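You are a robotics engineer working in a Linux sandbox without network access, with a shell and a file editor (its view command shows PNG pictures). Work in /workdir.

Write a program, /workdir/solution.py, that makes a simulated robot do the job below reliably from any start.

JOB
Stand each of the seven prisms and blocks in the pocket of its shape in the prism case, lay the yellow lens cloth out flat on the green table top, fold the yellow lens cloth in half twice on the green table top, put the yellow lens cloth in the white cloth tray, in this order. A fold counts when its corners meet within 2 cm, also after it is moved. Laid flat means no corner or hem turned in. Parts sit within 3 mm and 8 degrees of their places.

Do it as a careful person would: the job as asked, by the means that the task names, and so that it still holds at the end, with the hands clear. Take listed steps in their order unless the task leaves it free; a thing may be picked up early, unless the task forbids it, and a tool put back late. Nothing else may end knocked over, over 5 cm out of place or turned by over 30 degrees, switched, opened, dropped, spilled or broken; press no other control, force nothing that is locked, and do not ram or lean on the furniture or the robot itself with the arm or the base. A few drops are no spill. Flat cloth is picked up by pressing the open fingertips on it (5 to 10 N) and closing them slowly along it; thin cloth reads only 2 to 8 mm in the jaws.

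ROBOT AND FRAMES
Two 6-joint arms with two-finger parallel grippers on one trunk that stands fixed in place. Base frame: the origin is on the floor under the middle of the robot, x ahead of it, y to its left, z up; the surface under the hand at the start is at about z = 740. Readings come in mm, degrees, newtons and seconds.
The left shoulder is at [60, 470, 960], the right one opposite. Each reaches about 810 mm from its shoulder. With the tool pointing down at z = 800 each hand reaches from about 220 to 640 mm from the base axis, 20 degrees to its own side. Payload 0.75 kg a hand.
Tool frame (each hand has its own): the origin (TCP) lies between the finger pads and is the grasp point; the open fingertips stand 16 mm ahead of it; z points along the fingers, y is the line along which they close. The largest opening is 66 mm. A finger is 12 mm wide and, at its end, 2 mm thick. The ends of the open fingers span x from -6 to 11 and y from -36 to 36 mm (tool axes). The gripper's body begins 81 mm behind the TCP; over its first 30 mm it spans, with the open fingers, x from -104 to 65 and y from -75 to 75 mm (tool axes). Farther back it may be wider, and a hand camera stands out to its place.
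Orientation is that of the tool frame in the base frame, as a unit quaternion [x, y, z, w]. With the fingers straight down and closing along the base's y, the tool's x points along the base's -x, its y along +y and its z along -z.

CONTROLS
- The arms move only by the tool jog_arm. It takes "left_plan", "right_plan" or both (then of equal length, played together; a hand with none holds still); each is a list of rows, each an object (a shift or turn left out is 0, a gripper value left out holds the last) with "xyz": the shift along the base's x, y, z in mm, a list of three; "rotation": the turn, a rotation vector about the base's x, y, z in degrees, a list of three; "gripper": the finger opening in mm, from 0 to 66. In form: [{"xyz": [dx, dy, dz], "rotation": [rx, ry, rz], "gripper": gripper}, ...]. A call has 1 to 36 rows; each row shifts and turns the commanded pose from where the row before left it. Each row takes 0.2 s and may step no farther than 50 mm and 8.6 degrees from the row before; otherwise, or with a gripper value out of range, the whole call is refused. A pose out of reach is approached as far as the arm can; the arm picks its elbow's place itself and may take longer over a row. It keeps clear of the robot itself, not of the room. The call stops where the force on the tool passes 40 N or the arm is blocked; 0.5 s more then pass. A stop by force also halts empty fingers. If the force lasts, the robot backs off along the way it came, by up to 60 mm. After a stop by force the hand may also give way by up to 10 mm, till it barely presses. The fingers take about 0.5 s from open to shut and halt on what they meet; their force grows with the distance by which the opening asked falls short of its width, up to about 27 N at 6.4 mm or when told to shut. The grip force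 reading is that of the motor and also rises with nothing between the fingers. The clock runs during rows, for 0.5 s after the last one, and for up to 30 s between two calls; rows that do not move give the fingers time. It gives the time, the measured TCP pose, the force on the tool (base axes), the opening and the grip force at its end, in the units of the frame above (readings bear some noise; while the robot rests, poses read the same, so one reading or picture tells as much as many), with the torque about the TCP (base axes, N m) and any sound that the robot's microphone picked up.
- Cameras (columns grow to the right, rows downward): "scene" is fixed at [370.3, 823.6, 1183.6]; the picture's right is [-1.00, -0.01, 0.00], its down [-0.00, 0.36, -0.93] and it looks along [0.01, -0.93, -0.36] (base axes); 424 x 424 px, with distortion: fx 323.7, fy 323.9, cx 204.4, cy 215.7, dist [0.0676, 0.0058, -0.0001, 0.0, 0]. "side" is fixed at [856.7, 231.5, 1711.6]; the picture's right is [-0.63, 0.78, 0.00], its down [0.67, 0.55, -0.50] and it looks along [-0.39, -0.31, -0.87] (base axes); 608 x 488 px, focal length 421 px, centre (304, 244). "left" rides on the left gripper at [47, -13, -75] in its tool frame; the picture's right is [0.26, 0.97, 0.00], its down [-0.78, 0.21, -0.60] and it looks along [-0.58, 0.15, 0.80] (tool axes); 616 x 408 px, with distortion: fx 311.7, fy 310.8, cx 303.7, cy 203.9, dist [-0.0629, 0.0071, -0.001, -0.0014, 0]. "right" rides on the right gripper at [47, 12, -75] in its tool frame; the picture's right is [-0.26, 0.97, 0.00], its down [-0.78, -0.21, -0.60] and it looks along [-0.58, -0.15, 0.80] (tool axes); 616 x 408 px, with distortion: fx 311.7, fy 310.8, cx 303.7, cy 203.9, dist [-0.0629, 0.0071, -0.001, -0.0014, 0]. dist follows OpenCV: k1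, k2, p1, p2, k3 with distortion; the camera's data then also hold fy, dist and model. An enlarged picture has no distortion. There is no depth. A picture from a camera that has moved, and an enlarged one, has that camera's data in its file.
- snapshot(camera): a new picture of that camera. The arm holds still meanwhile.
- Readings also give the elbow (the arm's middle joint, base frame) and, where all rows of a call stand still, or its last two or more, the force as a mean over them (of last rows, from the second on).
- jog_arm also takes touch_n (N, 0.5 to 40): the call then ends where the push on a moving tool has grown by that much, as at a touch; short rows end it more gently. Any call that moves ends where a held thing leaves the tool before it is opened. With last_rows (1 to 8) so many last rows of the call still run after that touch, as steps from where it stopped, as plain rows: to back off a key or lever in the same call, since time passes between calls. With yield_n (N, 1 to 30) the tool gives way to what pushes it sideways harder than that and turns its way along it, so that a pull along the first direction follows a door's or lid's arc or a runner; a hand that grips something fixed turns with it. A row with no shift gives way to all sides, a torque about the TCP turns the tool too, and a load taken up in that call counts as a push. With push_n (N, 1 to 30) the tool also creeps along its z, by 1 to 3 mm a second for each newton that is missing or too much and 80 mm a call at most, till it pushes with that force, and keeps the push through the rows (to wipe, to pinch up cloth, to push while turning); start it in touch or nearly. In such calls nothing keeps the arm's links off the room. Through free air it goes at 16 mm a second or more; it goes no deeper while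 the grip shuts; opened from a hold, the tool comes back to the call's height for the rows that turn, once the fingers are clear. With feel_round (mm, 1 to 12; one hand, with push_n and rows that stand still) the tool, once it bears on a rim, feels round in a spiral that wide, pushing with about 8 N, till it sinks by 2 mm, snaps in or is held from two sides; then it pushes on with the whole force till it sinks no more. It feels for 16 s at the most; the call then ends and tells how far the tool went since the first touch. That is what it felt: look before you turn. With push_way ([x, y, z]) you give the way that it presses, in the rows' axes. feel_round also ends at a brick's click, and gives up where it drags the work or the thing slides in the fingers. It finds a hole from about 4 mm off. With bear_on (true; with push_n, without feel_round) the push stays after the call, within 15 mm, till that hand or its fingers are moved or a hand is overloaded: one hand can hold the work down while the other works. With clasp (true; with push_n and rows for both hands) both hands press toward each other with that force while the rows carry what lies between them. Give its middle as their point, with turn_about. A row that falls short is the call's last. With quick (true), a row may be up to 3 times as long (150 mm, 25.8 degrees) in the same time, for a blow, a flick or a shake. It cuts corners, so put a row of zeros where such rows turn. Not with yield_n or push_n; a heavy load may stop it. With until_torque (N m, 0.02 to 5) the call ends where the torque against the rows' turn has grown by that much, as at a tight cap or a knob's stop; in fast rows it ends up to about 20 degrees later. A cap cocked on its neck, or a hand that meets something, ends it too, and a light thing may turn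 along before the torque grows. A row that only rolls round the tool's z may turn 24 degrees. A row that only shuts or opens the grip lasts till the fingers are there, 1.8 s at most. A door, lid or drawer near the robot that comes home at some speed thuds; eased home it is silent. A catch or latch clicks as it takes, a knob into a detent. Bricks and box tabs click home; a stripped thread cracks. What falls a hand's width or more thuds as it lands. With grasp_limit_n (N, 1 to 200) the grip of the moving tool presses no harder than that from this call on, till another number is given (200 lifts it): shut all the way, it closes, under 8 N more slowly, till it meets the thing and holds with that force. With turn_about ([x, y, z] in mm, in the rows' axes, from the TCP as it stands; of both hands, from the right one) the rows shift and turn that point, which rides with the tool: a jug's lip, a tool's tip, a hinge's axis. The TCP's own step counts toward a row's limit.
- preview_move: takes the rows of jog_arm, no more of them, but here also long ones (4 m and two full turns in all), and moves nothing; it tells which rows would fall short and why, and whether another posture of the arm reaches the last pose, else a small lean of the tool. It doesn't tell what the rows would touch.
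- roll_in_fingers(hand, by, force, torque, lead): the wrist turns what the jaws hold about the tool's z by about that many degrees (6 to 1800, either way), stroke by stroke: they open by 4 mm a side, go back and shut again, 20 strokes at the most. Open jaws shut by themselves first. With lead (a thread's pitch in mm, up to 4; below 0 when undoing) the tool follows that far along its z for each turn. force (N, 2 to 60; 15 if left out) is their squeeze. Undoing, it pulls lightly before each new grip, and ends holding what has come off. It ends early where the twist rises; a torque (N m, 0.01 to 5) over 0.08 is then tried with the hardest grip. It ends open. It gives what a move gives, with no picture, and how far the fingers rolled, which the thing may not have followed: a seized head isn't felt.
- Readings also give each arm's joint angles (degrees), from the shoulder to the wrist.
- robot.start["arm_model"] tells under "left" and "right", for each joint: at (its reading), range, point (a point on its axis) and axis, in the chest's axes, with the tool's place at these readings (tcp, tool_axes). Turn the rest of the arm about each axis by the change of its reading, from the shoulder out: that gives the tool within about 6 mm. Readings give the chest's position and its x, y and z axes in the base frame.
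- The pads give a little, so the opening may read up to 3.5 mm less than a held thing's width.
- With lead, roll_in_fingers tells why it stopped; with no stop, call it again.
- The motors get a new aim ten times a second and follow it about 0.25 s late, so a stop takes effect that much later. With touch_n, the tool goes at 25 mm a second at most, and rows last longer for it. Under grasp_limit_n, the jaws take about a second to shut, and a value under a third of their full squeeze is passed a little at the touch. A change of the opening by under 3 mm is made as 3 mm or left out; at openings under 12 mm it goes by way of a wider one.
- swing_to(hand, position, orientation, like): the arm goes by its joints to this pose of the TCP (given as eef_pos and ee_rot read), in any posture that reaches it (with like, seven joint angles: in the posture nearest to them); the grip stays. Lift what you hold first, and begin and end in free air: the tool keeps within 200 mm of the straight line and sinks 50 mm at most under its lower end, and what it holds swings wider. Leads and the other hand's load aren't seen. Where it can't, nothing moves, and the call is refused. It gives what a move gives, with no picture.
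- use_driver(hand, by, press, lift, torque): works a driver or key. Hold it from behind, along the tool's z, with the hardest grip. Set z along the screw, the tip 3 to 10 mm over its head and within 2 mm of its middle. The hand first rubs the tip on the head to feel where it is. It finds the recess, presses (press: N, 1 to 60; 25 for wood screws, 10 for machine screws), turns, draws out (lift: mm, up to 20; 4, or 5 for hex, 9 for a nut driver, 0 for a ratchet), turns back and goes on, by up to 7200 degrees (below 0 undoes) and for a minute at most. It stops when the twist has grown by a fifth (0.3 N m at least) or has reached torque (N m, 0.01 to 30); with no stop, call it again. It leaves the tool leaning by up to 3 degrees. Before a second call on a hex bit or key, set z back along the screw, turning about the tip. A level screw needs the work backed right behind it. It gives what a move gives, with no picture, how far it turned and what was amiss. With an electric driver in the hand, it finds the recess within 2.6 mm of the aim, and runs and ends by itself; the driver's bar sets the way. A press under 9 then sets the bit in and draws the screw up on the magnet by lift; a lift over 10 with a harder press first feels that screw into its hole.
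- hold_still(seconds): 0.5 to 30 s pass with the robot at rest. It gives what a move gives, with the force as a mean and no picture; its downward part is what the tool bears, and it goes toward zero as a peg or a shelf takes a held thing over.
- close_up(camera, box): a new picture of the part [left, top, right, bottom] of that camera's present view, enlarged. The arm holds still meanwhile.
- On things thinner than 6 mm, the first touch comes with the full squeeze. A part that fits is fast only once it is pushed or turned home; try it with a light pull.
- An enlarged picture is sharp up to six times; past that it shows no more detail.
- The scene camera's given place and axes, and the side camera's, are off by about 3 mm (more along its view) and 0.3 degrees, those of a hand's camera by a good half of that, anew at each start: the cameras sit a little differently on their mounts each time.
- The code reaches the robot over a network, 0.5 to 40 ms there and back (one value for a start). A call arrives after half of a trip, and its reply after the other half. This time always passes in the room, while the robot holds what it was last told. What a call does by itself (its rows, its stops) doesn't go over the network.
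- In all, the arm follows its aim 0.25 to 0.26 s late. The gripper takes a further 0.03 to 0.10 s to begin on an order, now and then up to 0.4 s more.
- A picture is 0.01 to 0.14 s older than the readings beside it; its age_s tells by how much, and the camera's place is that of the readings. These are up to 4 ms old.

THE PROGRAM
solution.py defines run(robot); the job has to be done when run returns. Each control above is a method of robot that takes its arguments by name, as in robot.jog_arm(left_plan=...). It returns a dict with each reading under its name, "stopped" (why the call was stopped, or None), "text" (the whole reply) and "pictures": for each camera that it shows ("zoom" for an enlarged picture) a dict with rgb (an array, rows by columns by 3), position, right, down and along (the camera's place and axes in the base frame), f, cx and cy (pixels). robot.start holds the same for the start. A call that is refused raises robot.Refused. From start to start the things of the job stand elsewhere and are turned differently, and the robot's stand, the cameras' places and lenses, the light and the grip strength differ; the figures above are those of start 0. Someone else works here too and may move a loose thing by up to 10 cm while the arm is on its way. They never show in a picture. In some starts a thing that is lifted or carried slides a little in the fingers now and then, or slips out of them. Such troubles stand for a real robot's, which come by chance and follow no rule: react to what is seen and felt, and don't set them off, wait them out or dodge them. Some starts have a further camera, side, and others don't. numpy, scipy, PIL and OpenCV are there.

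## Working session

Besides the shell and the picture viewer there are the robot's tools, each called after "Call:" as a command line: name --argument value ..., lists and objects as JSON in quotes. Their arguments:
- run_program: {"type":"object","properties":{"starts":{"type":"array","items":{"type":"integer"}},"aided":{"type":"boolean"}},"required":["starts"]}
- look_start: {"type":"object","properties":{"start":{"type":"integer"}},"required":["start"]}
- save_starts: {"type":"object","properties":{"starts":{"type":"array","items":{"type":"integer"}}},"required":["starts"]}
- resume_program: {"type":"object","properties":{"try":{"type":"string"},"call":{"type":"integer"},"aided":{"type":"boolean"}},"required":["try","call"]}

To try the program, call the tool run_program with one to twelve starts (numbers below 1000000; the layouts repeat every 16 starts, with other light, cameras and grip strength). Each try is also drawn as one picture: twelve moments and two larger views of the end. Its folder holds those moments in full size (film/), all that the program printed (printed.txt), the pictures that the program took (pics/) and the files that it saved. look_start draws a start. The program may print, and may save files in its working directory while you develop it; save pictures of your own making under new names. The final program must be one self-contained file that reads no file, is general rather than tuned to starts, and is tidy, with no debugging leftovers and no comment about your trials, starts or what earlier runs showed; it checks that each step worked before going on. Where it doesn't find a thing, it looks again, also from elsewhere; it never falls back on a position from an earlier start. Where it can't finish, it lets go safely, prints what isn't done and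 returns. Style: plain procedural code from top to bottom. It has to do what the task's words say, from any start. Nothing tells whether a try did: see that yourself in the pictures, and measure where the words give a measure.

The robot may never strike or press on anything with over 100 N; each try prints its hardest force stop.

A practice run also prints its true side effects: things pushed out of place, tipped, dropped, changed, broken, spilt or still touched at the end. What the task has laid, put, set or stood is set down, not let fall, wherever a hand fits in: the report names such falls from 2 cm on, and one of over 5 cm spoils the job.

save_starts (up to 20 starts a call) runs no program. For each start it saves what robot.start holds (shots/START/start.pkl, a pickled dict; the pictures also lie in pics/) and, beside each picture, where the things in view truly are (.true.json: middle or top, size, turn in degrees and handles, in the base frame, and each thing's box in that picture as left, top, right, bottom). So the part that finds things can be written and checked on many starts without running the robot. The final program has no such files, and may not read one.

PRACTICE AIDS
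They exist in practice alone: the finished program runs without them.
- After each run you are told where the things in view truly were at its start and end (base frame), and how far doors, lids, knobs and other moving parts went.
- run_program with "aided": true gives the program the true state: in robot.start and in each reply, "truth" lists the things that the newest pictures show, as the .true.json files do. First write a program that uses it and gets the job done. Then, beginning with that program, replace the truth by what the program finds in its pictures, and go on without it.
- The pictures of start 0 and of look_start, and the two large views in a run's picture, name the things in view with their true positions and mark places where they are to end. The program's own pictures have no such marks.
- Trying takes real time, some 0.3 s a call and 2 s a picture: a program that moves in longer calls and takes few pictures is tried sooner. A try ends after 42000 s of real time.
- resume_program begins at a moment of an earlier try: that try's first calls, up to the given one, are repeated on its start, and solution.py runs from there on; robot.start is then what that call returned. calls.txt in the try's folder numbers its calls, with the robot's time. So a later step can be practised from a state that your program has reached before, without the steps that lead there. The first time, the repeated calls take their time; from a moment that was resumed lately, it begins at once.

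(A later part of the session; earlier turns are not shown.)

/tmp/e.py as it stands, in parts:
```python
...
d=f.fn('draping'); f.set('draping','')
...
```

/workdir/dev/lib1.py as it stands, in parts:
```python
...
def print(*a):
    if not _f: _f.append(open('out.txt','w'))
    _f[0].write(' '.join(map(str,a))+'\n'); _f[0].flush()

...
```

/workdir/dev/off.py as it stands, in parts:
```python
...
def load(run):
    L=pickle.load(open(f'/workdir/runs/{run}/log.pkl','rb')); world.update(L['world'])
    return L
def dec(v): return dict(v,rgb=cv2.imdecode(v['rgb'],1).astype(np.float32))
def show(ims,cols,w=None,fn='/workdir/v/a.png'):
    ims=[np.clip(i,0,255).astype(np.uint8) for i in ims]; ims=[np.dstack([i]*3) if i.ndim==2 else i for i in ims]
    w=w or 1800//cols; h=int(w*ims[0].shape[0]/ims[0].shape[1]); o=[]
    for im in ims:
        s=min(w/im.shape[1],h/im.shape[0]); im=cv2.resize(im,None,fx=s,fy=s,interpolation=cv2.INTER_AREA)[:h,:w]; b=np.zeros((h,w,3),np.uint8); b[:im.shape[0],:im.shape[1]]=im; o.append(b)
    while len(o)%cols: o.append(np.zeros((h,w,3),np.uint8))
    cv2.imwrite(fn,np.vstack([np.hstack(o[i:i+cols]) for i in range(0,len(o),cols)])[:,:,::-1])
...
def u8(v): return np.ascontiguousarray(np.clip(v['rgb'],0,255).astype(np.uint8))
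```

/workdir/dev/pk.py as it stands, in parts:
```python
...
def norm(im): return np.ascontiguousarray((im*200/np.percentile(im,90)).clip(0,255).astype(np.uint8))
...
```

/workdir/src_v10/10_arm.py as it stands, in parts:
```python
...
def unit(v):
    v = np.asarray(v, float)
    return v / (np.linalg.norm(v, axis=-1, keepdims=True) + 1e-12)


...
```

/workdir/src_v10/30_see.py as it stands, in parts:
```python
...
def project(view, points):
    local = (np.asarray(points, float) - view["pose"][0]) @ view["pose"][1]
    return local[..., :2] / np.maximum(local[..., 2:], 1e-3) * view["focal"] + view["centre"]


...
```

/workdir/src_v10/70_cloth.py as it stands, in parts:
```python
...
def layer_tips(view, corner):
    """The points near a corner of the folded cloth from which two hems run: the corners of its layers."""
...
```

```bash
cd /workdir && for n in 107 108 109 110 111 112; do python3 dev/lay.py $n | cut -c1-190; done
```

```text
107_start32 -
107_start33 strip 2: -2 -5  2 3: +0 -9 10 | f 16/16   -2 -4  1   -1-16  1   -2-13  4 | s 21/21   -2 -6  2   -2-21  2   -8-16  5
107_start34 -
107_start35 strip 2:-11 -9 17 3: +3 -3  0 | f 52/50   -7 -7 15   -9-14 17  -38-34 12 | s 53/52   -8 -8 15   -8-15 16  -40-33 13
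107_start36 -
107_start37 -
107_start38 -
107_start39 strip 2: -9 +1  0 3: +0 -7 11 | f 25/23   -4 -1  1  -13-19 10  -15-10 13 | s 21/21   -2 -3 -1  -11-18  3  -13 -3  8
107_start40 strip 2: +6 +2  6 3: -5 -7  8 | f 20/18   +5 +0  3  +10-16  8   +1 -7 18 | s 23/22   +6 -1  3  +12-19  7   +7-12 16
107_start41 -
107_start46 strip 2:-10-13  0 3: +7 +5  4 | f 19/19   +0 -9  1  +18 -9  1   +2-15  7 | s 27/27   +4 -4 -3  +24-12  0   -2-17 -6
107_start47 strip 2:-19-16 16 3: +2 -9  6 | f 11/11   +2 -5  4   +8 -8  3   -1 -5  5 | s 11/11   +2 -4  3   +8 -8  2   +2 -1  4
fold2 mean [[0.0, -4.0, 2.0], [4.0, -14.0, 5.0], [-3.0, -10.0, 9.0]] sd [[3.0, 3.0, 1.0], [10.0, 4.0, 4.0], [6.0, 4.0, 5.0]]
stowed mean [[2.0, -3.0, 1.0], [6.0, -16.0, 3.0], [-3.0, -10.0, 5.0]] sd [[3.0, 2.0, 2.0], [12.0, 5.0, 2.0], [7.0, 7.0, 7.0]]
108_start32 strip 2:-16-13  0 3:+23-12  1 | f 174/174  -20-97  8  -41-129  0  -62+44  6
108_start32 strip 2:-14 -2  0 3:+21 -4 -3 | f 67/66  +22 -4  0   -9 +8  0  -23+46 10
108_start33 strip 2: +9 -2  2 3:-11 +1  1 | f 11/11   +4 -8 -4   +6 -5  3   -4 -1  2
108_start33 strip 2: +8 -6  4 3:-13-28  7 | f 32/31  +14-25 -6  +14-25  6   -3 +1  2 | s 35/34  -10+30 -9  -13+28  8   +1 -2  0
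108_start34 strip 2:-15-13  5 3:+17-16 -3 | f 39/38  +23-20  0   -1-11  9   +4+14  8
108_start34 strip 2: +4 +0  1 3: -6 -2  0 | f 96/95  +63-71-10  +70-65-15  +33-57-13
108_start35 strip 2: +5-19  8 3: -8 -5  0 | f 32/32  +12-31  0  -13-25  1  -13-27  0
108_start35 strip 2:-11-18 -1 3: +8+26  4 | f 197/197  -125-153  4  -140-110  4  -112-25  0
108_start36 strip 2: +0 +1  1 3: -5 -3  0 | f 133/133  +43-117 -7  +27-116 -7  -49-20  1
108_start37 strip 2:+14-15  2 3:-18-26  4 | f 195/195  +94-170  0  +93-172  7  -20-77  0
108_start38 -
108_start39 strip 2:-13-20  9 3:+14 -8  7 | f 172/172   -3-142  0  -23-151  2  -48+20  6
108_start40 strip 2: -7 +0  0 3: +5 -3  1 | f 103/103  +73-62  2  +55-63  0   -2 +9  7
108_start41 strip 2:+20 -5  8 3:+134-90  5 | f 188/188  -22-98  0  -33-99  6  +22+81  0
108_start46 strip 2:+13+11  0 3: -2-75  8 | f 130/130  +22-75  9   -4-69  7  -31+44  1
108_start46 strip 2:-15-15  0 3:+17 +2  5 | f 187/187  +19-129  3   +0-133  9  -26+53  7
108_start47 strip 2: -4 +2  4 3: -3 -3  1 | f 174/174  +14-140 -4   +5-174 -4  -27-111  5
fold2 mean [[13.0, -21.0, -2.0], [2.0, -17.0, 5.0], [-4.0, -4.0, 3.0]] sd [[7.0, 8.0, 3.0], [10.0, 9.0, 3.0], [6.0, 15.0, 3.0]]
stowed mean [[-10.0, 30.0, -9.0], [-13.0, 28.0, 8.0], [1.0, -2.0, 0.0]] sd [[0.0, 0.0, 0.0], [0.0, 0.0, 0.0], [0.0, 0.0, 0.0]]
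109_start32 strip 2: -4+10  4 3: -1 +0  1 | f 12/ 8   -1 +8  2   +0 +4 11   -4 +5 11 | s 13/10   -2 +3  3   -2 -1 12  -10 +2  9
109_start33 strip 2: +1 +3  6 3: +0 -8  2 | f 23/21   +4 +5  2  +20 -9  7  +13 +2  9 | s 27/26   +0 -4  5  +15-22  7   +4 -8 10
109_start34 strip 2: +5 -4  2 3: -6 +3  0 | f 17/14   +6 -2  2  +12 -7  0  +11-10  9 | s 13/12   +3 -5  2   +7-10  1   +0-10  9
109_start35 strip 2: -2+12  5 3: -2 +4  1 | f 29/25   -6+16  1   -4+25  2  -10 +3 21 | s 28/24   -2+15  3   -4+23  2  -16 +2 17
109_start36 strip 2: +5 +2  2 3: -1 +0  7 | f 11/11   +7 +0  0  +11 -4  0   +5 +0  4 | s 19/18   +8 -2 -1  +11 -7 -2   -5 +2  4
109_start37 strip 2: +5 +3  0 3: -3 -1  1 | f 17/ 9   +8 +3  1   -1 +7 11   -1 +5 16 | s 18/10   +5 -1  1   -3 +3 11   -4 +4 16
109_start38 strip 2: +8 +0  1 3: -7 +2  6 | f 107/70   +7 +1  1  -61 -7 84  -60-22 71
109_start39 strip 2: +1 -2  2 3: -3 -1  8 | f 17/15   +2 -3  1   -3 -1  2  -13 +1  8 | s 17/15   +1 -3  1   -7 -6  3  -14 -6  8
109_start40 strip 2:+20 -1  0 3: -2 +0  0 | f 29/28  +24 +4  0  +28 +1  8  +17 +8 14 | s 14/14   -4 -1  1   +3 -1  8  -11 +2  9
109_start41 strip 2:-12 +2 10 3: +7 -2  0 | f 18/18   -6 +2  6  +10 -6  7   -1 +0 11 | s 27/27   -8 -1  8  +16-15  6   -6-12  8
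109_start46 -
109_start47 -
fold2 mean [[4.0, 4.0, 2.0], [8.0, 1.0, 5.0], [2.0, 2.0, 11.0]] sd [[9.0, 5.0, 2.0], [10.0, 10.0, 4.0], [10.0, 5.0, 5.0]]
stowed mean [[0.0, 0.0, 3.0], [4.0, -4.0, 5.0], [-7.0, -3.0, 10.0]] sd [[5.0, 6.0, 2.0], [8.0, 12.0, 4.0], [6.0, 6.0, 4.0]]
/110_start1 -
110_start10 -
110_start14 -
/110_start2 -
110_start30 -
/110_start4 -
110_start46 -
/110_start7 -
/111_start1 -
111_start10 -
111_start14 -
/111_start2 -
111_start30 -
112_start78 strip 2:+11 -9  8 3: -8 +5 -2 | f 25/25  +11 -4  2   +4 +0  2  +25 +4  0 | s 26/25   +6 -8  6   -6 -6  7  +19-10  0
112_start79 -
112_start80 strip 2: +5 -1  2 3: +6 -1 -1 | f 20/19   +1 +0  2   +3-12 12   -8 +4  5 | s 24/22   -2 -1  2   -1-13 13  -16 +4  4
112_start81 strip 2: -4 +8  0 3:-22 -1 32 | f 37/36   -4+11  0  -15+33  5   -5 +6 12 | s 36/35   -1 +8  1  -11+34  4   -8 +3 14
112_start82 strip 2:+12+17 -1 3: -8 -3  8 | f 49/46  +12+17  0  +34+21  0  -12+27 18 | s 36/36  +10+16  5  +28+23 -3  +19+18 22
112_start83 strip 2: +3 +0  6 3: -4 +0  5 | f  9/ 4   +3 -1  2   +2 -4  3   +2 -2  9 | s  9/ 5   +0 -2  2   -2 -5  3   -4 -4  8
112_start83 strip 2: +0+21  2 3:-14-29  0 | f 46/46   -7+20  0   +5-25  2   +9-14 21 | s 44/43   -3+18  7   +3-25  2   +2-16 20
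112_start84 strip 2: -3 +6  2 3: +1 -6  1 | f 22/22   -2 +6  0   -2+11  0  -15+17  1 | s 24/24   -4 +3  1   -4 +7  2  -21+11  1
112_start90 strip 2: -3 +5  5 3: +2 +3  0 | f 21/15   -3 +8  5   -2 +7  7  -13 +8 15 | s 21/17   -2 +4  6   +0 +5  8  -13+10 13
112_start91 strip 2: +3 -4  7 3: -7 +8  5 | f  8/ 5   +2 -2  2   +1 -4  7   -2 -4  7 | s 21/21   +0 -4  7   -2-19  3   -6-20  5
112_start92 -
112_start93 strip 2: +7 -2  8 3: -8+12 -2 | f 16/ 8   +8 +0  7   +8 +1  8   +7 -4 14
112_start94 strip 2: -1+12  8 3: -4 +1 10 | f 23/21   -1+16  1  -14+17 -2  -11+17 12 | s 23/23   -3+16  2   -8+23  1  -11+18 11
112_start94 strip 2: -3 +9  7 3: +5 -8 10 | f 45/41   +2+12  2   -2+12  6  -34+24 17 | s 46/43   -2+10  4   -5 +6  9  -37+22 16
fold2 mean [[2.0, 4.0, 2.0], [-2.0, 6.0, 5.0], [-2.0, 5.0, 8.0]] sd [[5.0, 6.0, 2.0], [7.0, 13.0, 4.0], [12.0, 8.0, 5.0]]
stowed mean [[0.0, 5.0, 4.0], [-0.0, 2.0, 4.0], [-4.0, 2.0, 10.0]] sd [[4.0, 9.0, 2.0], [10.0, 19.0, 4.0], [13.0, 13.0, 7.0]]
```

```bash
cd /workdir && cat dev/tt.py dev/off.py | cut -c1-250; cat src/30_see.py
```

```text
exec(open('/workdir/dev/off.py').read()); exec(open('/workdir/dev/tips.py').read())
ims=[]; offs=eval(sys.argv[1]); tags=sys.argv[2].split(',')
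def diam(P): return np.linalg.norm(P[:,None]-P[None],axis=2).max() if len(P) else -1
for r in sorted(sum((glob.glob('/workdir/runs/%s*'%p) for p in sys.argv[3:]),[])):
    run=r.split('/')[-1]; L=load(run)
    for v in L['views']:
        if v.get('peek') and v['peek'][2] in offs and v['peek'][3]>10 and v['peek'][0][5:] in tags:
            tag,k,off,tilt,c,quad=v['peek']; d=dec(v); tips,rgb,score,pk=layer_tips(d,c)
            T=np.array(v['truth']['yellow lens cloth']['own_corners']); T=T[np.linalg.norm(T[:,:2]-c['at'],axis=1)<70]
            sc=((T.mean(0)-d['pose'][0])@d['pose'][1][:,2])/d['focal']; sl=unit(T.mean(0)-d['pose'][0]); fl=lambda P:P-np.outer(P@sl,sl)
            im=cv2.resize(rgb,None,fx=2,fy=2).astype(np.uint8)
            for p in pk: cv2.circle(im,(2*int(p[1]),2*int(p[0])),4,(0,0,255),1); cv2.putText(im,'%d'%(100*score[tuple(p)]),(2*int(p[1])-28,2*int(p[0])),0,0.4,(0,0,255),1)
            cv2.putText(im,'%s %s %d true %d proj %d est %d'%(run[-2:],tag[5:],off,diam(T),diam(fl(T)),diam(fl(tips))),(5,370),0,0.55,(255,0,0),2); ims.append(im)
show(ims,5,340)
import glob,pickle,sys,time,json
import os; os.path.exists("/workdir/v/a.png") and os.remove("/workdir/v/a.png")
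exec(''.join(open(f).read() for f in sorted(glob.glob('/workdir/src/*.py'))))
np.set_printoptions(precision=2,suppress=True,linewidth=200)
class Fake:
    def __init__(s,n): s.start=pickle.load(open(f'/workdir/shots/{n%16}/start.pkl','rb'))
def truth0(n): return {t['name']:t for t in json.load(open(f'/workdir/shots/{n%16}/pics/000_side.true.json'))['things']}
def load(run):
    L=pickle.load(open(f'/workdir/runs/{run}/log.pkl','rb')); world.update(L['world'])
    return L
def dec(v): return dict(v,rgb=cv2.imdecode(v['rgb'],1).astype(np.float32))
def show(ims,cols,w=None,fn='/workdir/v/a.png'):
    ims=[np.clip(i,0,255).astype(np.uint8) for i in ims]; ims=[np.dstack([i]*3) if i.ndim==2 else i for i in ims]
    w=w or 1800//cols; h=int(w*ims[0].shape[0]/ims[0].shape[1]); o=[]
    for im in ims:
        s=min(w/im.shape[1],h/im.shape[0]); im=cv2.resize(im,None,fx=s,fy=s,interpolation=cv2.INTER_AREA)[:h,:w]; b=np.zeros((h,w,3),np.uint8); b[:im.shape[0],:im.shape[1]]=im; o.append(b)
    while len(o)%cols: o.append(np.zeros((h,w,3),np.uint8))
    cv2.imwrite(fn,np.vstack([np.hstack(o[i:i+cols]) for i in range(0,len(o),cols)])[:,:,::-1])
def draw_prism(im,view,name,pose,col=(255,0,0)):
    fr=wire_frame(name,1.5); w=edges_in_sight(fr,apply(inverse(pose),view['pose'][0]))
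    for p in project(view,apply(pose,fr[0][w>0])): cv2.circle(im,(int(p[0]*8),int(p[1]*8)),6,col,-1,cv2.LINE_AA,3)
    return im
def u8(v): return np.ascontiguousarray(np.clip(v['rgb'],0,255).astype(np.uint8))


# ---------------------------------------------------------------- pictures

def as_view(picture):
    """A picture free of distortion, with its camera's pose and lens."""
    rgb, focal = np.asarray(picture["rgb"]), float(picture["f"])
    centre = np.array([picture["cx"], picture["cy"]]) - 0.5
    if picture.get("dist") is not None:
        lens = np.array([[focal, 0, centre[0]], [0, picture.get("fy", focal), centre[1]], [0, 0, 1.0]])
        plain = np.array([[focal, 0, centre[0]], [0, focal, centre[1]], [0, 0, 1.0]])
        maps = cv2.initUndistortRectifyMap(lens, np.asarray(picture["dist"], float), None, plain,
                                           rgb.shape[1::-1], cv2.CV_32FC1)
        rgb = cv2.remap(rgb, *maps, cv2.INTER_CUBIC, borderMode=cv2.BORDER_REPLICATE)
    u, _, vt = np.linalg.svd(np.array([picture["right"], picture["down"], picture["along"]], float).T)
    return {"rgb": rgb.astype(np.float32), "focal": focal, "centre": centre,
            "pose": (np.array(picture["position"], float), u @ vt)}


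def project(view, points):
    local = (np.asarray(points, float) - view["pose"][0]) @ view["pose"][1]
    return local[..., :2] / np.maximum(local[..., 2:], 1e-3) * view["focal"] + view["centre"]


def on_plane(view, pixels, z):
    """Where the rays through these pixels meet the height z."""
    flat = (np.asarray(pixels, float) - view["centre"]) / view["focal"]
    rays = np.concatenate([flat, np.ones_like(flat[..., :1])], axis=-1) @ view["pose"][1].T
    return view["pose"][0] + rays * (z - view["pose"][0][2]) / np.minimum(rays[..., 2:], -1e-3)


def inside(view, pixels, border=0.0):
    height, width = view["rgb"].shape[:2]
    return np.all((pixels >= border) & (pixels <= np.array([width, height]) - 1 - border), axis=-1)


def sample(image, pixels):
    """Values of an image at a two-dimensional array of pixels; zero outside."""
    pixels = np.clip(pixels, -1e4, 1e4).astype(np.float32)
    return cv2.remap(image.astype(np.float32, copy=False), pixels[..., 0], pixels[..., 1], cv2.INTER_LINEAR)


def bare_view(camera):
    """What a camera would see now, without taking the picture."""
    view = dict(world["lenses"][camera])
    if camera in HANDS:
        view["pose"] = compose(tool(camera), camera_mount(camera))
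    return view


def look(camera, around=None):
    """Take a picture, enlarged on the points `around` if any are given."""
    whole, box = bare_view(camera), None
    if around is not None:
        size, pixels = np.array(whole["rgb"].shape[1::-1]), project(whole, around)
        low, high = np.clip(pixels.min(axis=0), 0, size), np.clip(pixels.max(axis=0), 0, size)
        half = size * max(((high - low) / size).max(), 1 / 6) / 2
        middle = np.clip((low + high) / 2, half, size - half)
        if half[0] < 0.42 * size[0]:
            box = [int(round(v)) for v in np.r_[middle - half, middle + half]]
    if box is None:
        view = as_view(world["robot"].snapshot(camera=camera)["pictures"][camera])
    else:
        view = as_view(world["robot"].close_up(camera=camera, box=box)["pictures"]["zoom"])
    view["camera"] = camera
    if camera in HANDS:
        view.update(pose=whole["pose"], q=world[camera]["q"].copy(), opening=opening(camera))
    return view


def grid_on(low, high, step, z):
    """Points on a level plane: rows run along y, columns along x."""
    x, y = np.meshgrid(np.arange(low[0], high[0], step), np.arange(low[1], high[1], step))
    return np.stack([x, y, np.full_like(x, z)], axis=-1)


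def edge_normals(view, points, tangents):
    """Pixels of points on edges, and the edges' normals in the picture."""
    pixels = project(view, points)
    along = unit(project(view, points + 0.1 * tangents) - pixels)
    return pixels, np.c_[-along[:, 1], along[:, 0]]


def edge_slopes(view, points, normals, pivot):
    """How far points move along their normals, in pixels, for a shift (mm) and turn (degrees) about `pivot`."""
    position, R = view["pose"]
    local = (points - position) @ R
    depth = local[:, 2:]
    per_mm = np.c_[normals, -(normals * local[:, :2]).sum(axis=1, keepdims=True) / depth] @ R.T * view["focal"] / depth
    return np.c_[per_mm, np.radians(np.cross(points - pivot, per_mm))]


def strongest_step(strength, offsets):
    """For each row of edge strengths: the offset of its peak, to a fraction of a pixel, and the peak's height."""
    peak, height = strength.argmax(axis=1), strength.max(axis=1)
    close = np.abs(offsets - offsets[peak][:, None]) < 1.6
    weight = np.clip(strength - 0.6 * height[:, None], 0, None) * close + 1e-9
    return (weight * offsets).sum(axis=1) / weight.sum(axis=1), height * (peak > 0) * (peak < len(offsets) - 1)


def robust_step(slopes, misses, scale, prior, step=0.0):
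    """Least squares that shrugs off misses well beyond `scale`. Gives the step and its information."""
    step = step + np.zeros(slopes.shape[1])
    for width in (3.0, 2.0, 1.4, 1.0, 1.0):
        weight = 1.0 / (1.0 + ((misses - slopes @ step) / (width * scale)) ** 2) ** 2
        information = slopes.T @ (slopes * weight[:, None]) + prior
        step = np.linalg.solve(information, slopes.T @ (weight * misses))
    return step, information


def nudged(pose, step):
    return pose[0] + step[:3], to_matrix(step[3:]) @ pose[1]


def viewpoint(hand, target, distance, direction, pixel=(300, 150), roll=None):
    """Joints that put `target` at that pixel of the hand's camera, seen as nearly as possible from
    `distance` along `direction`. `roll` asks for a heading of the tool. None if there are none."""
    lens, mount, best = world["lenses"][hand], camera_mount(hand), (np.inf, None)
    ray = mount[1] @ unit(np.r_[(np.array(pixel) - lens["centre"]) / lens["focal"], 1.0])
    away = unit(lifted(target - world[hand]["shoulder"], 0.0))
    for give in (0.0, 0.15, 0.3, 0.5, 0.8, 1.2):
        sight = unit(unit(direction) + give * away)
        base = Rotation.align_vectors([sight], [ray])[0].as_matrix()
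        for spin in range(0, 360, 20):
            R = to_matrix(sight * spin) @ base
            pose = (target - sight * distance * (1 + 0.3 * give) - R @ mount[0], R)
            q = posture_for(hand, pose, margin=3.0)
            if q is None or lowest_point(pose) < TABLE_Z + 75.0 or pose[0][0] < 240.0:
                continue
            cost = 200.0 * give + 0.25 * np.abs(q - world[hand]["q"]).max() + 0.1 * abs(q[3])
            cost += 0.0 if roll is None else abs(wrap(heading(R[:, 1]) - 90.0 - roll))
            best = min(best, (cost, q), key=lambda option: option[0])
    return best[1]
```

```bash
cd /workdir && cat > dev/tt2.py <<'E'
# tt2.py cols w tags runprefix... : raw peek views with true own corners (red) and detected tips (blue)
exec(open('/workdir/dev/off.py').read())
ims=[]; tags=sys.argv[3].split(',')
def diam(P): return np.linalg.norm(P[:,None]-P[None],axis=2).max() if len(P) else -1
for r in sorted(sum((glob.glob('/workdir/runs/%s*'%p) for p in sys.argv[4:]),[])):
    run=r.split('/')[-1]; L=load(run)
    for v in L['views']:
        if v.get('peek') and v['peek'][0][5:] in tags:
            tag,k,off,tilt,c,quad=v['peek']; d=dec(v); tips=layer_tips(d,c)
            T=np.array(v['truth']['yellow lens cloth']['own_corners'])
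            im=u8(d)
            for p in project(d,T): cv2.circle(im,(int(p[0]),int(p[1])),5,(255,0,0),2)
            for p in project(d,tips) if len(tips) else []: cv2.circle(im,(int(p[0]),int(p[1])),9,(0,0,255),2)
            sl=unit(T.mean(0)-d['pose'][0]); fl=lambda P:P-np.outer(P@sl,sl)
            cv2.putText(im,'%s %s %d true %d proj %d est %d'%(run[-2:],tag[5:],off,diam(T),diam(fl(T)),diam(fl(tips))),(5,30),0,0.9,(255,0,0),2); ims.append(im)
print(len(ims),ims[0].shape)
show(ims,int(sys.argv[1]),int(sys.argv[2]))
E
python3 dev/tt2.py 4 480 tray 112
```

```text
18 (411, 616, 3)
```

View /workdir/v/a.png

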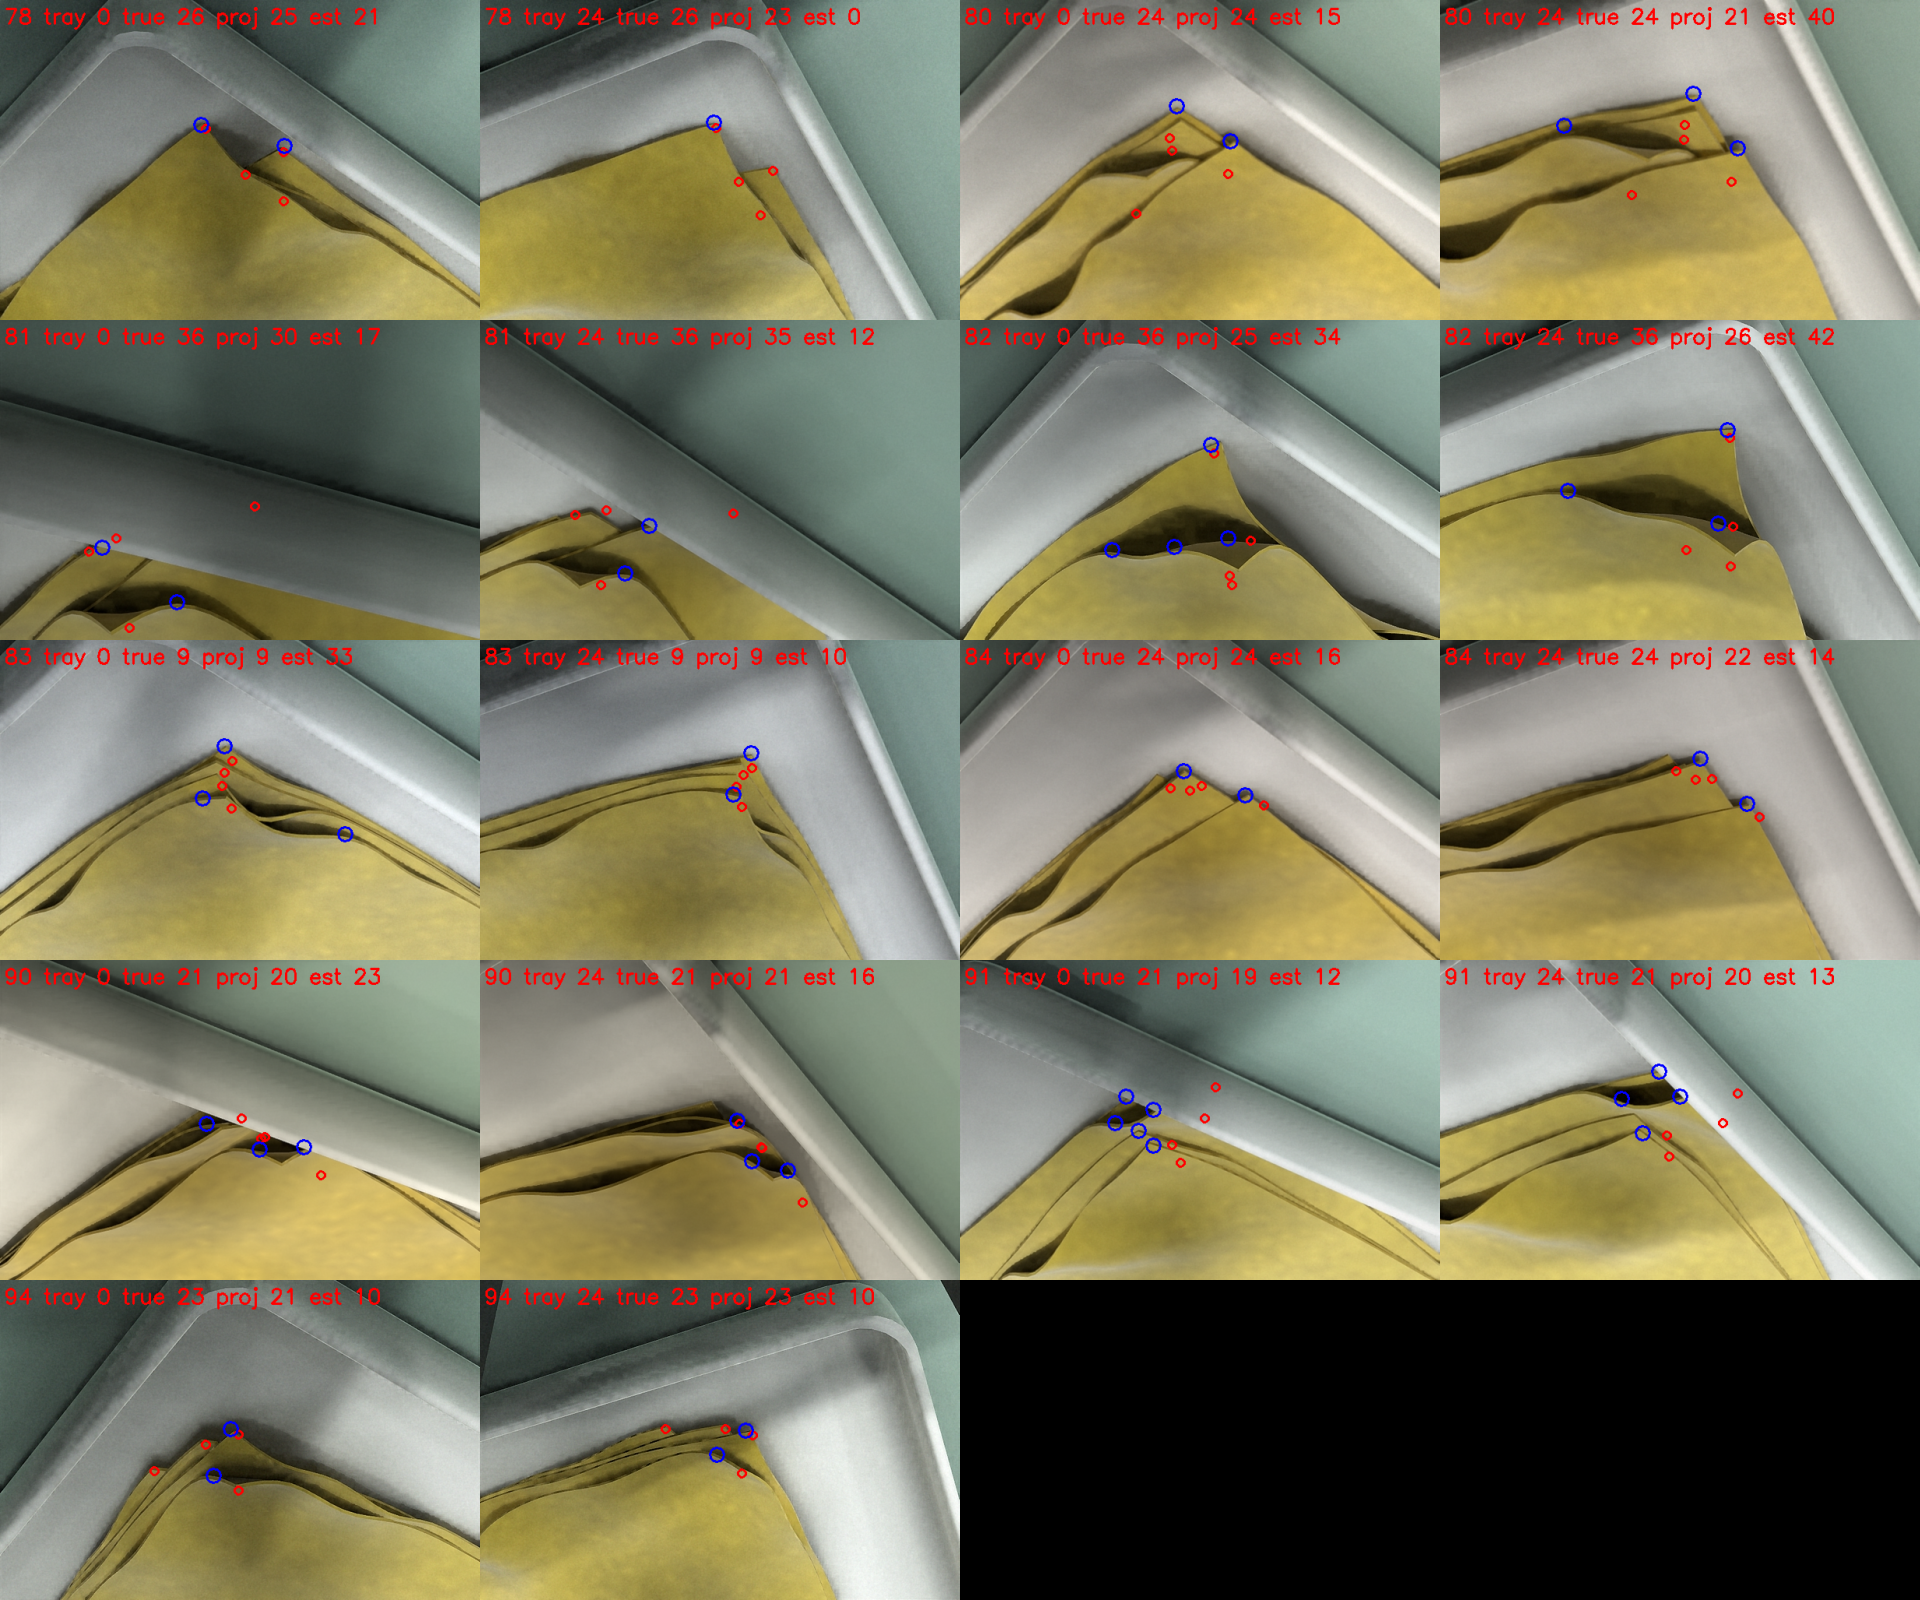

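```bash
cd /workdir && cat src/82_stroke.py; grep -n "CHECKPOINT flat" -A48 runs/112_start94/out.txt | head -60 | cut -c1-200
```

```text
# ---------------------------------------------------------------- sliding and smoothing the cloth

# One step of two fingertips that walk along the cloth, row by row: the hand's tilt, its advance and its opening.
FINGER_STEP = [(8, 0.0, 14), (8, 0.0, 14), (8, 4.5, 23), (8, 4.5, 23), (0, 4.5, 23), (0, 4.5, 23),
               (-8, 4.5, 23), (-8, 4.5, 23), (-8, 9.0, 14), (-8, 9.0, 14), (0, 9.0, 14)]


def lift_off(hands):
    move({hand: [shifted(tool(hand), 40.0 * UP)] for hand in hands}, 10.0)
    if any(map(has_cloth, hands)):
        set_grips({hand: 30.0 for hand in hands})


def rows_through(poses):
    return [{"xyz": (b[0] - a[0]).round(3).tolist(), "rotation": to_rotvec(b[1] @ a[1].T).round(3).tolist()}
            for a, b in zip(poses, poses[1:])]


def rocked(pose, rotvec):
    """A pose turned about its fingertips."""
    R = to_matrix(rotvec) @ pose[1]
    return pose[0] + (pose[1] - R) @ TIP, R


def come_down(chosen):
    """Bring the hands over their stances and set them down gently."""
    def poses(height):
        return {hand: shifted(way["pose"], height * UP) for hand, way in chosen.items()}

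    over = {hand: posture_for(hand, pose, 0.0) for hand, pose in poses(45.0).items()}
    swing_all({hand: q for hand, q in over.items() if q is not None}, TABLE_Z + 45.0, max(way["gape"] for way in chosen.values()))
    settle(poses(10.0), 1.5, 2)
    move({hand: [pose] for hand, pose in poses(0.0).items()}, 4.0)


def riding_stances(hand, frames, yaws, gape):
    """Stances on the origin of the first of some frames, from which a hand can go along with it to the others."""
    ways = stances(hand, [(frames[0][0] + 2.0 * UP, yaw, lean, 2.0 * k)
                          for k, yaw in enumerate(yaws) for lean in (-30, -15, 0, 15, 30, 40, 47)], gape)
    points = things()
    for way in ways:
        way["own"] = compose(inverse(frames[0]), way["pose"])
        for pose in [shifted(way["pose"], 45.0 * UP)] + [shifted(compose(frame, way["own"]), -4.0 * UP) for frame in frames[1:]]:
            way["cost"] += effort(hand, pose)[1] if clearance(pose, gape, points) > 5.0 else np.inf
    return sorted((way for way in ways if way["cost"] < np.inf), key=lambda way: way["cost"])


def slide(first, last, spots):
    """Slide the cloth from one pose to another, with the fingertips of the left and the right hand on two spots of it.
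    Tells whether they reach that far."""
    count = min(int(np.max(np.divide(gap(first, last), (8.0, 3.5)))) + 1, 33)
    spots, frames, options = np.c_[spots, [0.0, 0.0]], {}, {}
    for hand, spot in zip(HANDS, spots):
        taut = 3.0 * unit(spot - spots.mean(axis=0))
        frames[hand] = [compose(blend(first, last, t), (spot + t * taut, np.eye(3))) for t in np.linspace(0.0, 1.0, count + 1)]
        stages = [frames[hand][k] for k in (0, count // 2, count)]
        outward = heading(first[1] @ stages[1][1].T @ (stages[1][0] - world[hand]["shoulder"]))
        options[hand] = riding_stances(hand, stages, outward + 20.0 * np.array([0, -1, 1, -2, 2, -3, 3, -4, 4]), 50.0)
    chosen = next(joint_stances(options), None)
    if chosen is None:
        log("NO SLIDE", first[0], last[0], spots[0], {h: len(w) for h, w in options.items()})
        return False
    come_down(chosen)
    rub({hand: rows_through([compose(frame, way["own"]) for frame in frames[hand]]) for hand, way in chosen.items()}, 2.0)
    probe("slid", [])
    world["cloth"] = last[0]
    lift_off(HANDS)
    return True


def draw(first, last):
    """Draw the open cloth from one pose to another by its leading part, as pushing would wrinkle it."""
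    lead = np.clip(4.0 * (last[0] - first[0]) @ first[1][:, 0], max(-65.0, 235.0 - last[0][0]), 85.0)
    return any(slide(first, last, [(share * lead, 105.0), (share * lead, -105.0)]) for share in (1.0, 0.7, 0.3))


def swivel(first, angle, radius=120.0):
    """Turn the open cloth on its place, in two stages."""
    place, spot = world["place"], radius * bearing(90.0 - angle / 4)[:2]
    return all(slide(pose, (place[0], turn(2, 0.53 * angle)), [spot, -spot]) for pose in (first, place))


def scrape(first):
    """Let the cloth's near hem hang over the table's edge and draw it back, which unrolls what is tucked under there."""
    place = world["place"]
    over = np.array([world["edge"] + CLOTH_SIDE / 2 - 58.0, place[0][1], TABLE_Z]), place[1]
    return draw(first, over) and draw(shifted(over, [8.0, 0.0, 0.0]), shifted(place, [15.0, 0.0, 0.0]))


def outward_stances(hand, corner, depth):
    """Stances at a depth within a corner from which a hand's fingertips can work outward over it; the best first."""
    stages, ways = [(np.array([x, 0.0, 0.0]), turn(1, tilt)) for x, tilt in ((depth, 0), (depth, 8), (depth, -8), (14, 8), (14, -8))], []
    for off in (0.0, -12.0, 12.0, -24.0, 24.0, -36.0, 36.0):
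        frame = frame_of(dict(corner, inward=corner["inward"] + off))
        ways += [dict(way, axes=frame[1].T, cost=way["cost"] + abs(off)) for way in riding_stances(
            hand, [compose(frame, stage) for stage in stages], corner["inward"] + off + np.array([-90.0, 90.0]), 14.0)]
    return sorted(ways, key=lambda way: way["cost"])


def smoothing_stances(corners, depth):
    """Outward stances for as many of the hands as get to their corners."""
    options = {hand: outward_stances(hand, corner, depth) for hand, corner in corners.items()}
    chosen = next((ways for hands in [corners] + [[hand] for hand in corners]
                   for ways in joint_stances({hand: options[hand] for hand in hands})), {})
    log("  smooth", {h: (round(w["yaw"]), w["lean"]) for h, w in chosen.items()})
    step_aside(hand for hand in HANDS if hand not in chosen)
    return chosen


def sweep(corners):
    """Unroll pinched corners: one fingertip of a hand bears on the cloth, and the other sweeps outward just above it."""
    chosen = corners and smoothing_stances(corners, 61.0)
    if not chosen:
        return
    come_down(chosen)
    gapes, rows = np.r_[14.0, 14.0, np.linspace(14.0, 64.0, 13)], {}
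    for hand, way in chosen.items():
        inward, axis, _ = way["axes"]
        tilts = np.minimum(np.degrees(2.0 / gapes), 8.0)
        poses = [shifted(rocked(way["pose"], tilt * axis), (7.0 - gape / 2) * inward) for tilt, gape in zip(tilts, gapes)]
        rows[hand] = [dict(row, gripper=float(gape)) for row, gape in zip(rows_through([way["pose"]] + poses), gapes)]
    rub(rows, 4.0)
    lift_off(chosen)


def tread(corners):
    """Press corners flat: the fingertips of a hand walk outward over each, one stepping on while the other bears."""
    chosen = corners and smoothing_stances(corners, 56.0)
    if not chosen:
        return
    come_down(chosen)
    rows = {}
    for hand, way in chosen.items():
        inward, axis, _ = way["axes"]
        rows[hand] = rows_through([way["pose"]] + [shifted(rocked(way["pose"], tilt * axis), -out * inward) for tilt, out, _ in FINGER_STEP])
        for k in (2, 8):
            rows[hand][k]["gripper"] = FINGER_STEP[k][2]
    for _ in range(2):
        rub({hand: 3 * own for hand, own in rows.items()}, 3.0)
    lift_off(chosen)


def smooth(corner):
    """Sweep a corner of several layers and tread it flat with the right hand, taking aim before either."""
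    for stroke in (sweep, tread):
        for way in smoothing_stances({"right": corner}, 56.0).values():
            over = hover_joints("right", dict(way, point=pinch_point(corner, 15.0)))
            if over is not None and swing_all({"right": over}, TABLE_Z + 45.0):
                corner = find_tip("right", corner, 35.0) or corner
            rel("before " + stroke.__name__, {"right": corner})
            stroke({"right": corner})
    rel("smoothed", {"right": corner})


def open_corners(outline):
    """The corners of a cloth that lies open, though maybe not flat, counter-clockwise from the far left; else None."""
    if outline is None:
        return None
    quad = quadrangle(outline, 0.0)
    if area_of(outline) < 0.87 * CLOTH_SIDE ** 2 or np.abs(sides_of(quad) - 283.0).max() > 32.0:
        return None
    corners = [corner_of(outline, quad, k) for k in range(4)]
    log("OPEN", [(round(c["short"]), round(c["blunt"])) for c in corners], sides_of(quad).round())
    return corners if all(-12.0 < corner["short"] < 36.0 for corner in corners) else None


def doubtful_hems(corners, slack):
    """For the left, near, right and far hem: whether it or one of its corners may be turned in."""
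    blunt = np.array([corner["blunt"] + 0.5 * corner["short"] > 15.0 + slack for corner in corners])
    short = sides_of([corner["at"] for corner in corners]) < CLOTH_SIDE - 13.0 - slack
    return blunt | np.roll(blunt, -1) | np.roll(short, 1) | np.roll(short, -1)


def flatten(corners, slack):
    """Rid the open cloth of turned-in corners and hems. Tells whether it lies flat then.

    All corners are pressed flat; each hem that is still in doubt is turned toward the robot and drawn over the table's edge.
    """
    scraped, rough = np.zeros(4, bool), [(0, 3), (1, 2)]
    for _ in range(16):
        doubtful, pose = doubtful_hems(corners, slack), pose_of(np.array([corner["at"] for corner in corners]))
        due = doubtful & ~scraped
        log("FLATTEN", doubtful * 1, scraped * 1, rough)
        if rough:
            pair = {hand: corners[k] for hand, k in zip(HANDS, rough.pop()) if corners[k]["short"] < 18.0 or scraped[1]}
            sweep({hand: corner for hand, corner in pair.items() if corner["blunt"] + 0.5 * corner["short"] > 15.0})
            tread(pair)
        elif not due.any():
            return not doubtful.any()
        elif due[1]:
            scraped[1], rough = True, [(1, 2)]
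            if not scrape(pose):
                return False
        else:
            way = -1 if due[2] and not due[0] else 1
            scraped = np.roll(scraped, way)
            if not swivel(pose, 90.0 * way):
                return False
        corners = open_corners(see_cloth())
        if corners is None:
            break
    return False
54:[187 351s] CHECKPOINT flat 187
55-[190 352s] SEE area 0.92 [285. 280. 282. 285.] 8.35 ([[297, 20, 741], [581, 32, 745], [605, -259, 741], [315, -264, 741]], 0.98, 749.0)
56-[190 352s] STATE 0.98 t9  | d 3 z 5 s 1 b 2 | d 0 z 1 s 4 b 5 | d 4 z 1 s 0 b 1 | d 1 z 1 s 7 b11 [288 285 288 292] [ 452 -117] 2
57-[199 366s] SEE area 0.91 [286. 281. 281. 285.] 8.56 ([[272, 32, 741], [558, 38, 747], [578, -249, 741], [288, -254, 741]], 0.97, 749.0)
58-[199 366s] STATE 0.97 t9  | d 2 z 7 s 0 b 1 | d 2 z 1 s 3 b 4 | d 5 z 1 s 1 b 1 | d 1 z 1 s 5 b12 [287 290 286 287] [ 427 -108] 1
59-[199 366s] MEASURES [287. 290. 286. 287.] 5
60-[199 366s]    verdict True true 288
61-[199 366s] RES brought max 415 []
62-[199 366s] CHECKPOINT brought1 199
63-[199 366s]  fold {'l': (-132, 15, (30, 30), 5), 'r': (138, 15, (30, 15), 10)}
64-[202 370s]  inspect {'l': ([274.0, 33.0], [280.0, 29.0], -132, 15, 5), 'r': ([293.0, -256.0], [291.0, -254.0], 138, 15, 10)}
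65-[207 379s] PINCH l 1 9 off 0 lean 15 ang 90 r 492 k0 d8 z0 open 1.90 touch [28. -4.] pin [31. -8.]
66-[207 379s] PINCH r 1 9 off 0 lean 15 ang 90 r 316 k3 d3 z0 open 1.50 touch [26.  3.] pin [23.  4.]
67-[207 379s]   pinch () -> True open 1.9 1.5
68-[209 383s]   aim left [-11.   3.] True
69-[210 383s]   aim right [-2.  5.] True
70-[216 395s]   REL let go  |l 0:+6 +9 z15 1:-3 -9 z2 |r 2:-2 +1 z0 3:+20 -4 z15
71-[216 395s] fold_over () -> True open 16.3 16.0
72-[219 398s] SEE area 0.45 [137. 290. 135. 277.] 10.95 ([[552, 31, 756], [545, 50, 743], [578, -244, 741], [565, -226, 756]], 0.5, 756.0)
73-[219 398s] MEASURES [141. 291. 139. 292.] 9
74-[219 398s]    verdict True true 27
75-[222 400s] SEE area 0.45 [137. 289. 135. 276.] 9.82 ([[552, 31, 756], [545, 50, 743], [578, -244, 741], [565, -226, 756]], 0.5, 756.0)
76-[222 400s] NO SLIDE [ 501.84 -100.48  740.  ] [ 400. -100.  740.] [-40.  90.   0.] {'left': 0, 'right': 30}
77-[237 429s] SEE area 0.46 [288. 137. 281. 137.] 10.25 ([[539, -152, 756], [557, -145, 743], [262, -171, 741], [277, -160, 753]], 0.51, 756.0)
78-[237 429s] MEASURES [288. 142. 294. 144.] 10
79-[237 429s]    verdict True true 296
80-[237 429s]   smooth {'right': (-43, 0)}
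81-[240 436s]   REL before sweep  |r 2:-1 +2 z0 3:+17 -1 z12
82-[240 436s]   smooth {'right': (-43, 0)}
83-[246 448s]   smooth {'right': (-43, 0)}
84-[248 449s]   REL before tread  |r 2:-1 +1 z0 3:+5 -2 z11
85-[248 449s]   smooth {'right': (-43, 0)}
86-[254 472s]   REL smoothed  |r 2:-8 -1 z0 3:-6 -4 z10
87-[254 472s]   smooth {'right': (48, 15)}
88-[256 476s]   REL before sweep  |r 0:+16 +8 z15 1:+8 -10 z2
89-[256 476s]   smooth {'right': (48, 15)}
90-[262 487s]   smooth {'right': (48, 15)}
91-[264 489s]   REL before tread  |r 0:+10 +5 z14 1:+12 -9 z2
92-[264 489s]   smooth {'right': (48, 15)}
93-[270 511s]   REL smoothed  |r 0:+0 -7 z11 1:+7 -16 z3
94-[270 511s] CHECKPOINT smooth strip 270
95-[273 514s] SEE area 0.46 [291. 140. 290. 143.] 4.46 ([[566, -148, 752], [567, -136, 744], [277, -177, 741], [281, -178, 751]], 0.5, 756.0)
96-[273 514s] MEASURES [289. 142. 296. 145.] 6
97-[273 514s]    verdict True true 293
98-[273 514s] RES brought max 293 ['1/0: +1 +12 -8', '3/2: +4 -1 +10']
99-[273 514s] CHECKPOINT brought2 273
100-[273 514s]  fold {'l': (-130, 15, (30, 30), 13), 'r': (140, 40, (30, 40), 22)}
101-[276 520s]  inspect {'l': ([262.0, -35.0], [262.0, -39.0], -130, 15, 13), 'r': ([277.0, -176.0], [278.0, -173.0], 140, 40, 22)}
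102-[281 529s] PINCH l 2 13 off 0 lean 15 ang 90 r 547 k2 d138 z0 open 6.80 touch [34. -2.] pin [37. -9.]
--
211:[470 941s] CHECKPOINT flat 470
212-[473 942s] SEE area 0.90 [285. 287. 280. 273.] 6.96 ([[587, -251, 741], [296, -259, 744], [281, 34, 741], [572, 32, 741]], 0.97, 748.0)
213-[473 942s] STATE 0.97 t8  | d 3 z 1 s 2 b 4 | d 1 z 1 s 2 b 1 | d 1 z 4 s 5 b 4 | d10 z 1 s 0 b 3 [290 293 282 276] [ 431 -111] 1
214-[473 942s] MEASURES [290. 293. 282. 276.] 4
215-[473 942s]    verdict True true 291
216-[473 942s] RES brought max 418 []
217-[473 942s] CHECKPOINT brought1 473
218-[473 942s]  fold {'l': (-149, 15, (30, 30), 20), 'r': (138, 15, (30, 15), 10)}
219-[476 946s]  inspect {'l': ([282.0, 33.0], [284.0, 30.0], -149, 15, 20), 'r': ([295.0, -260.0], [297.0, -256.0], 138, 15, 10)}
220-[481 955s] PINCH l 1 9 off -15 lean 15 ang 90 r 493 k2 d4 z0 open 1.50 touch [26. -7.] pin [31. -8.]
```

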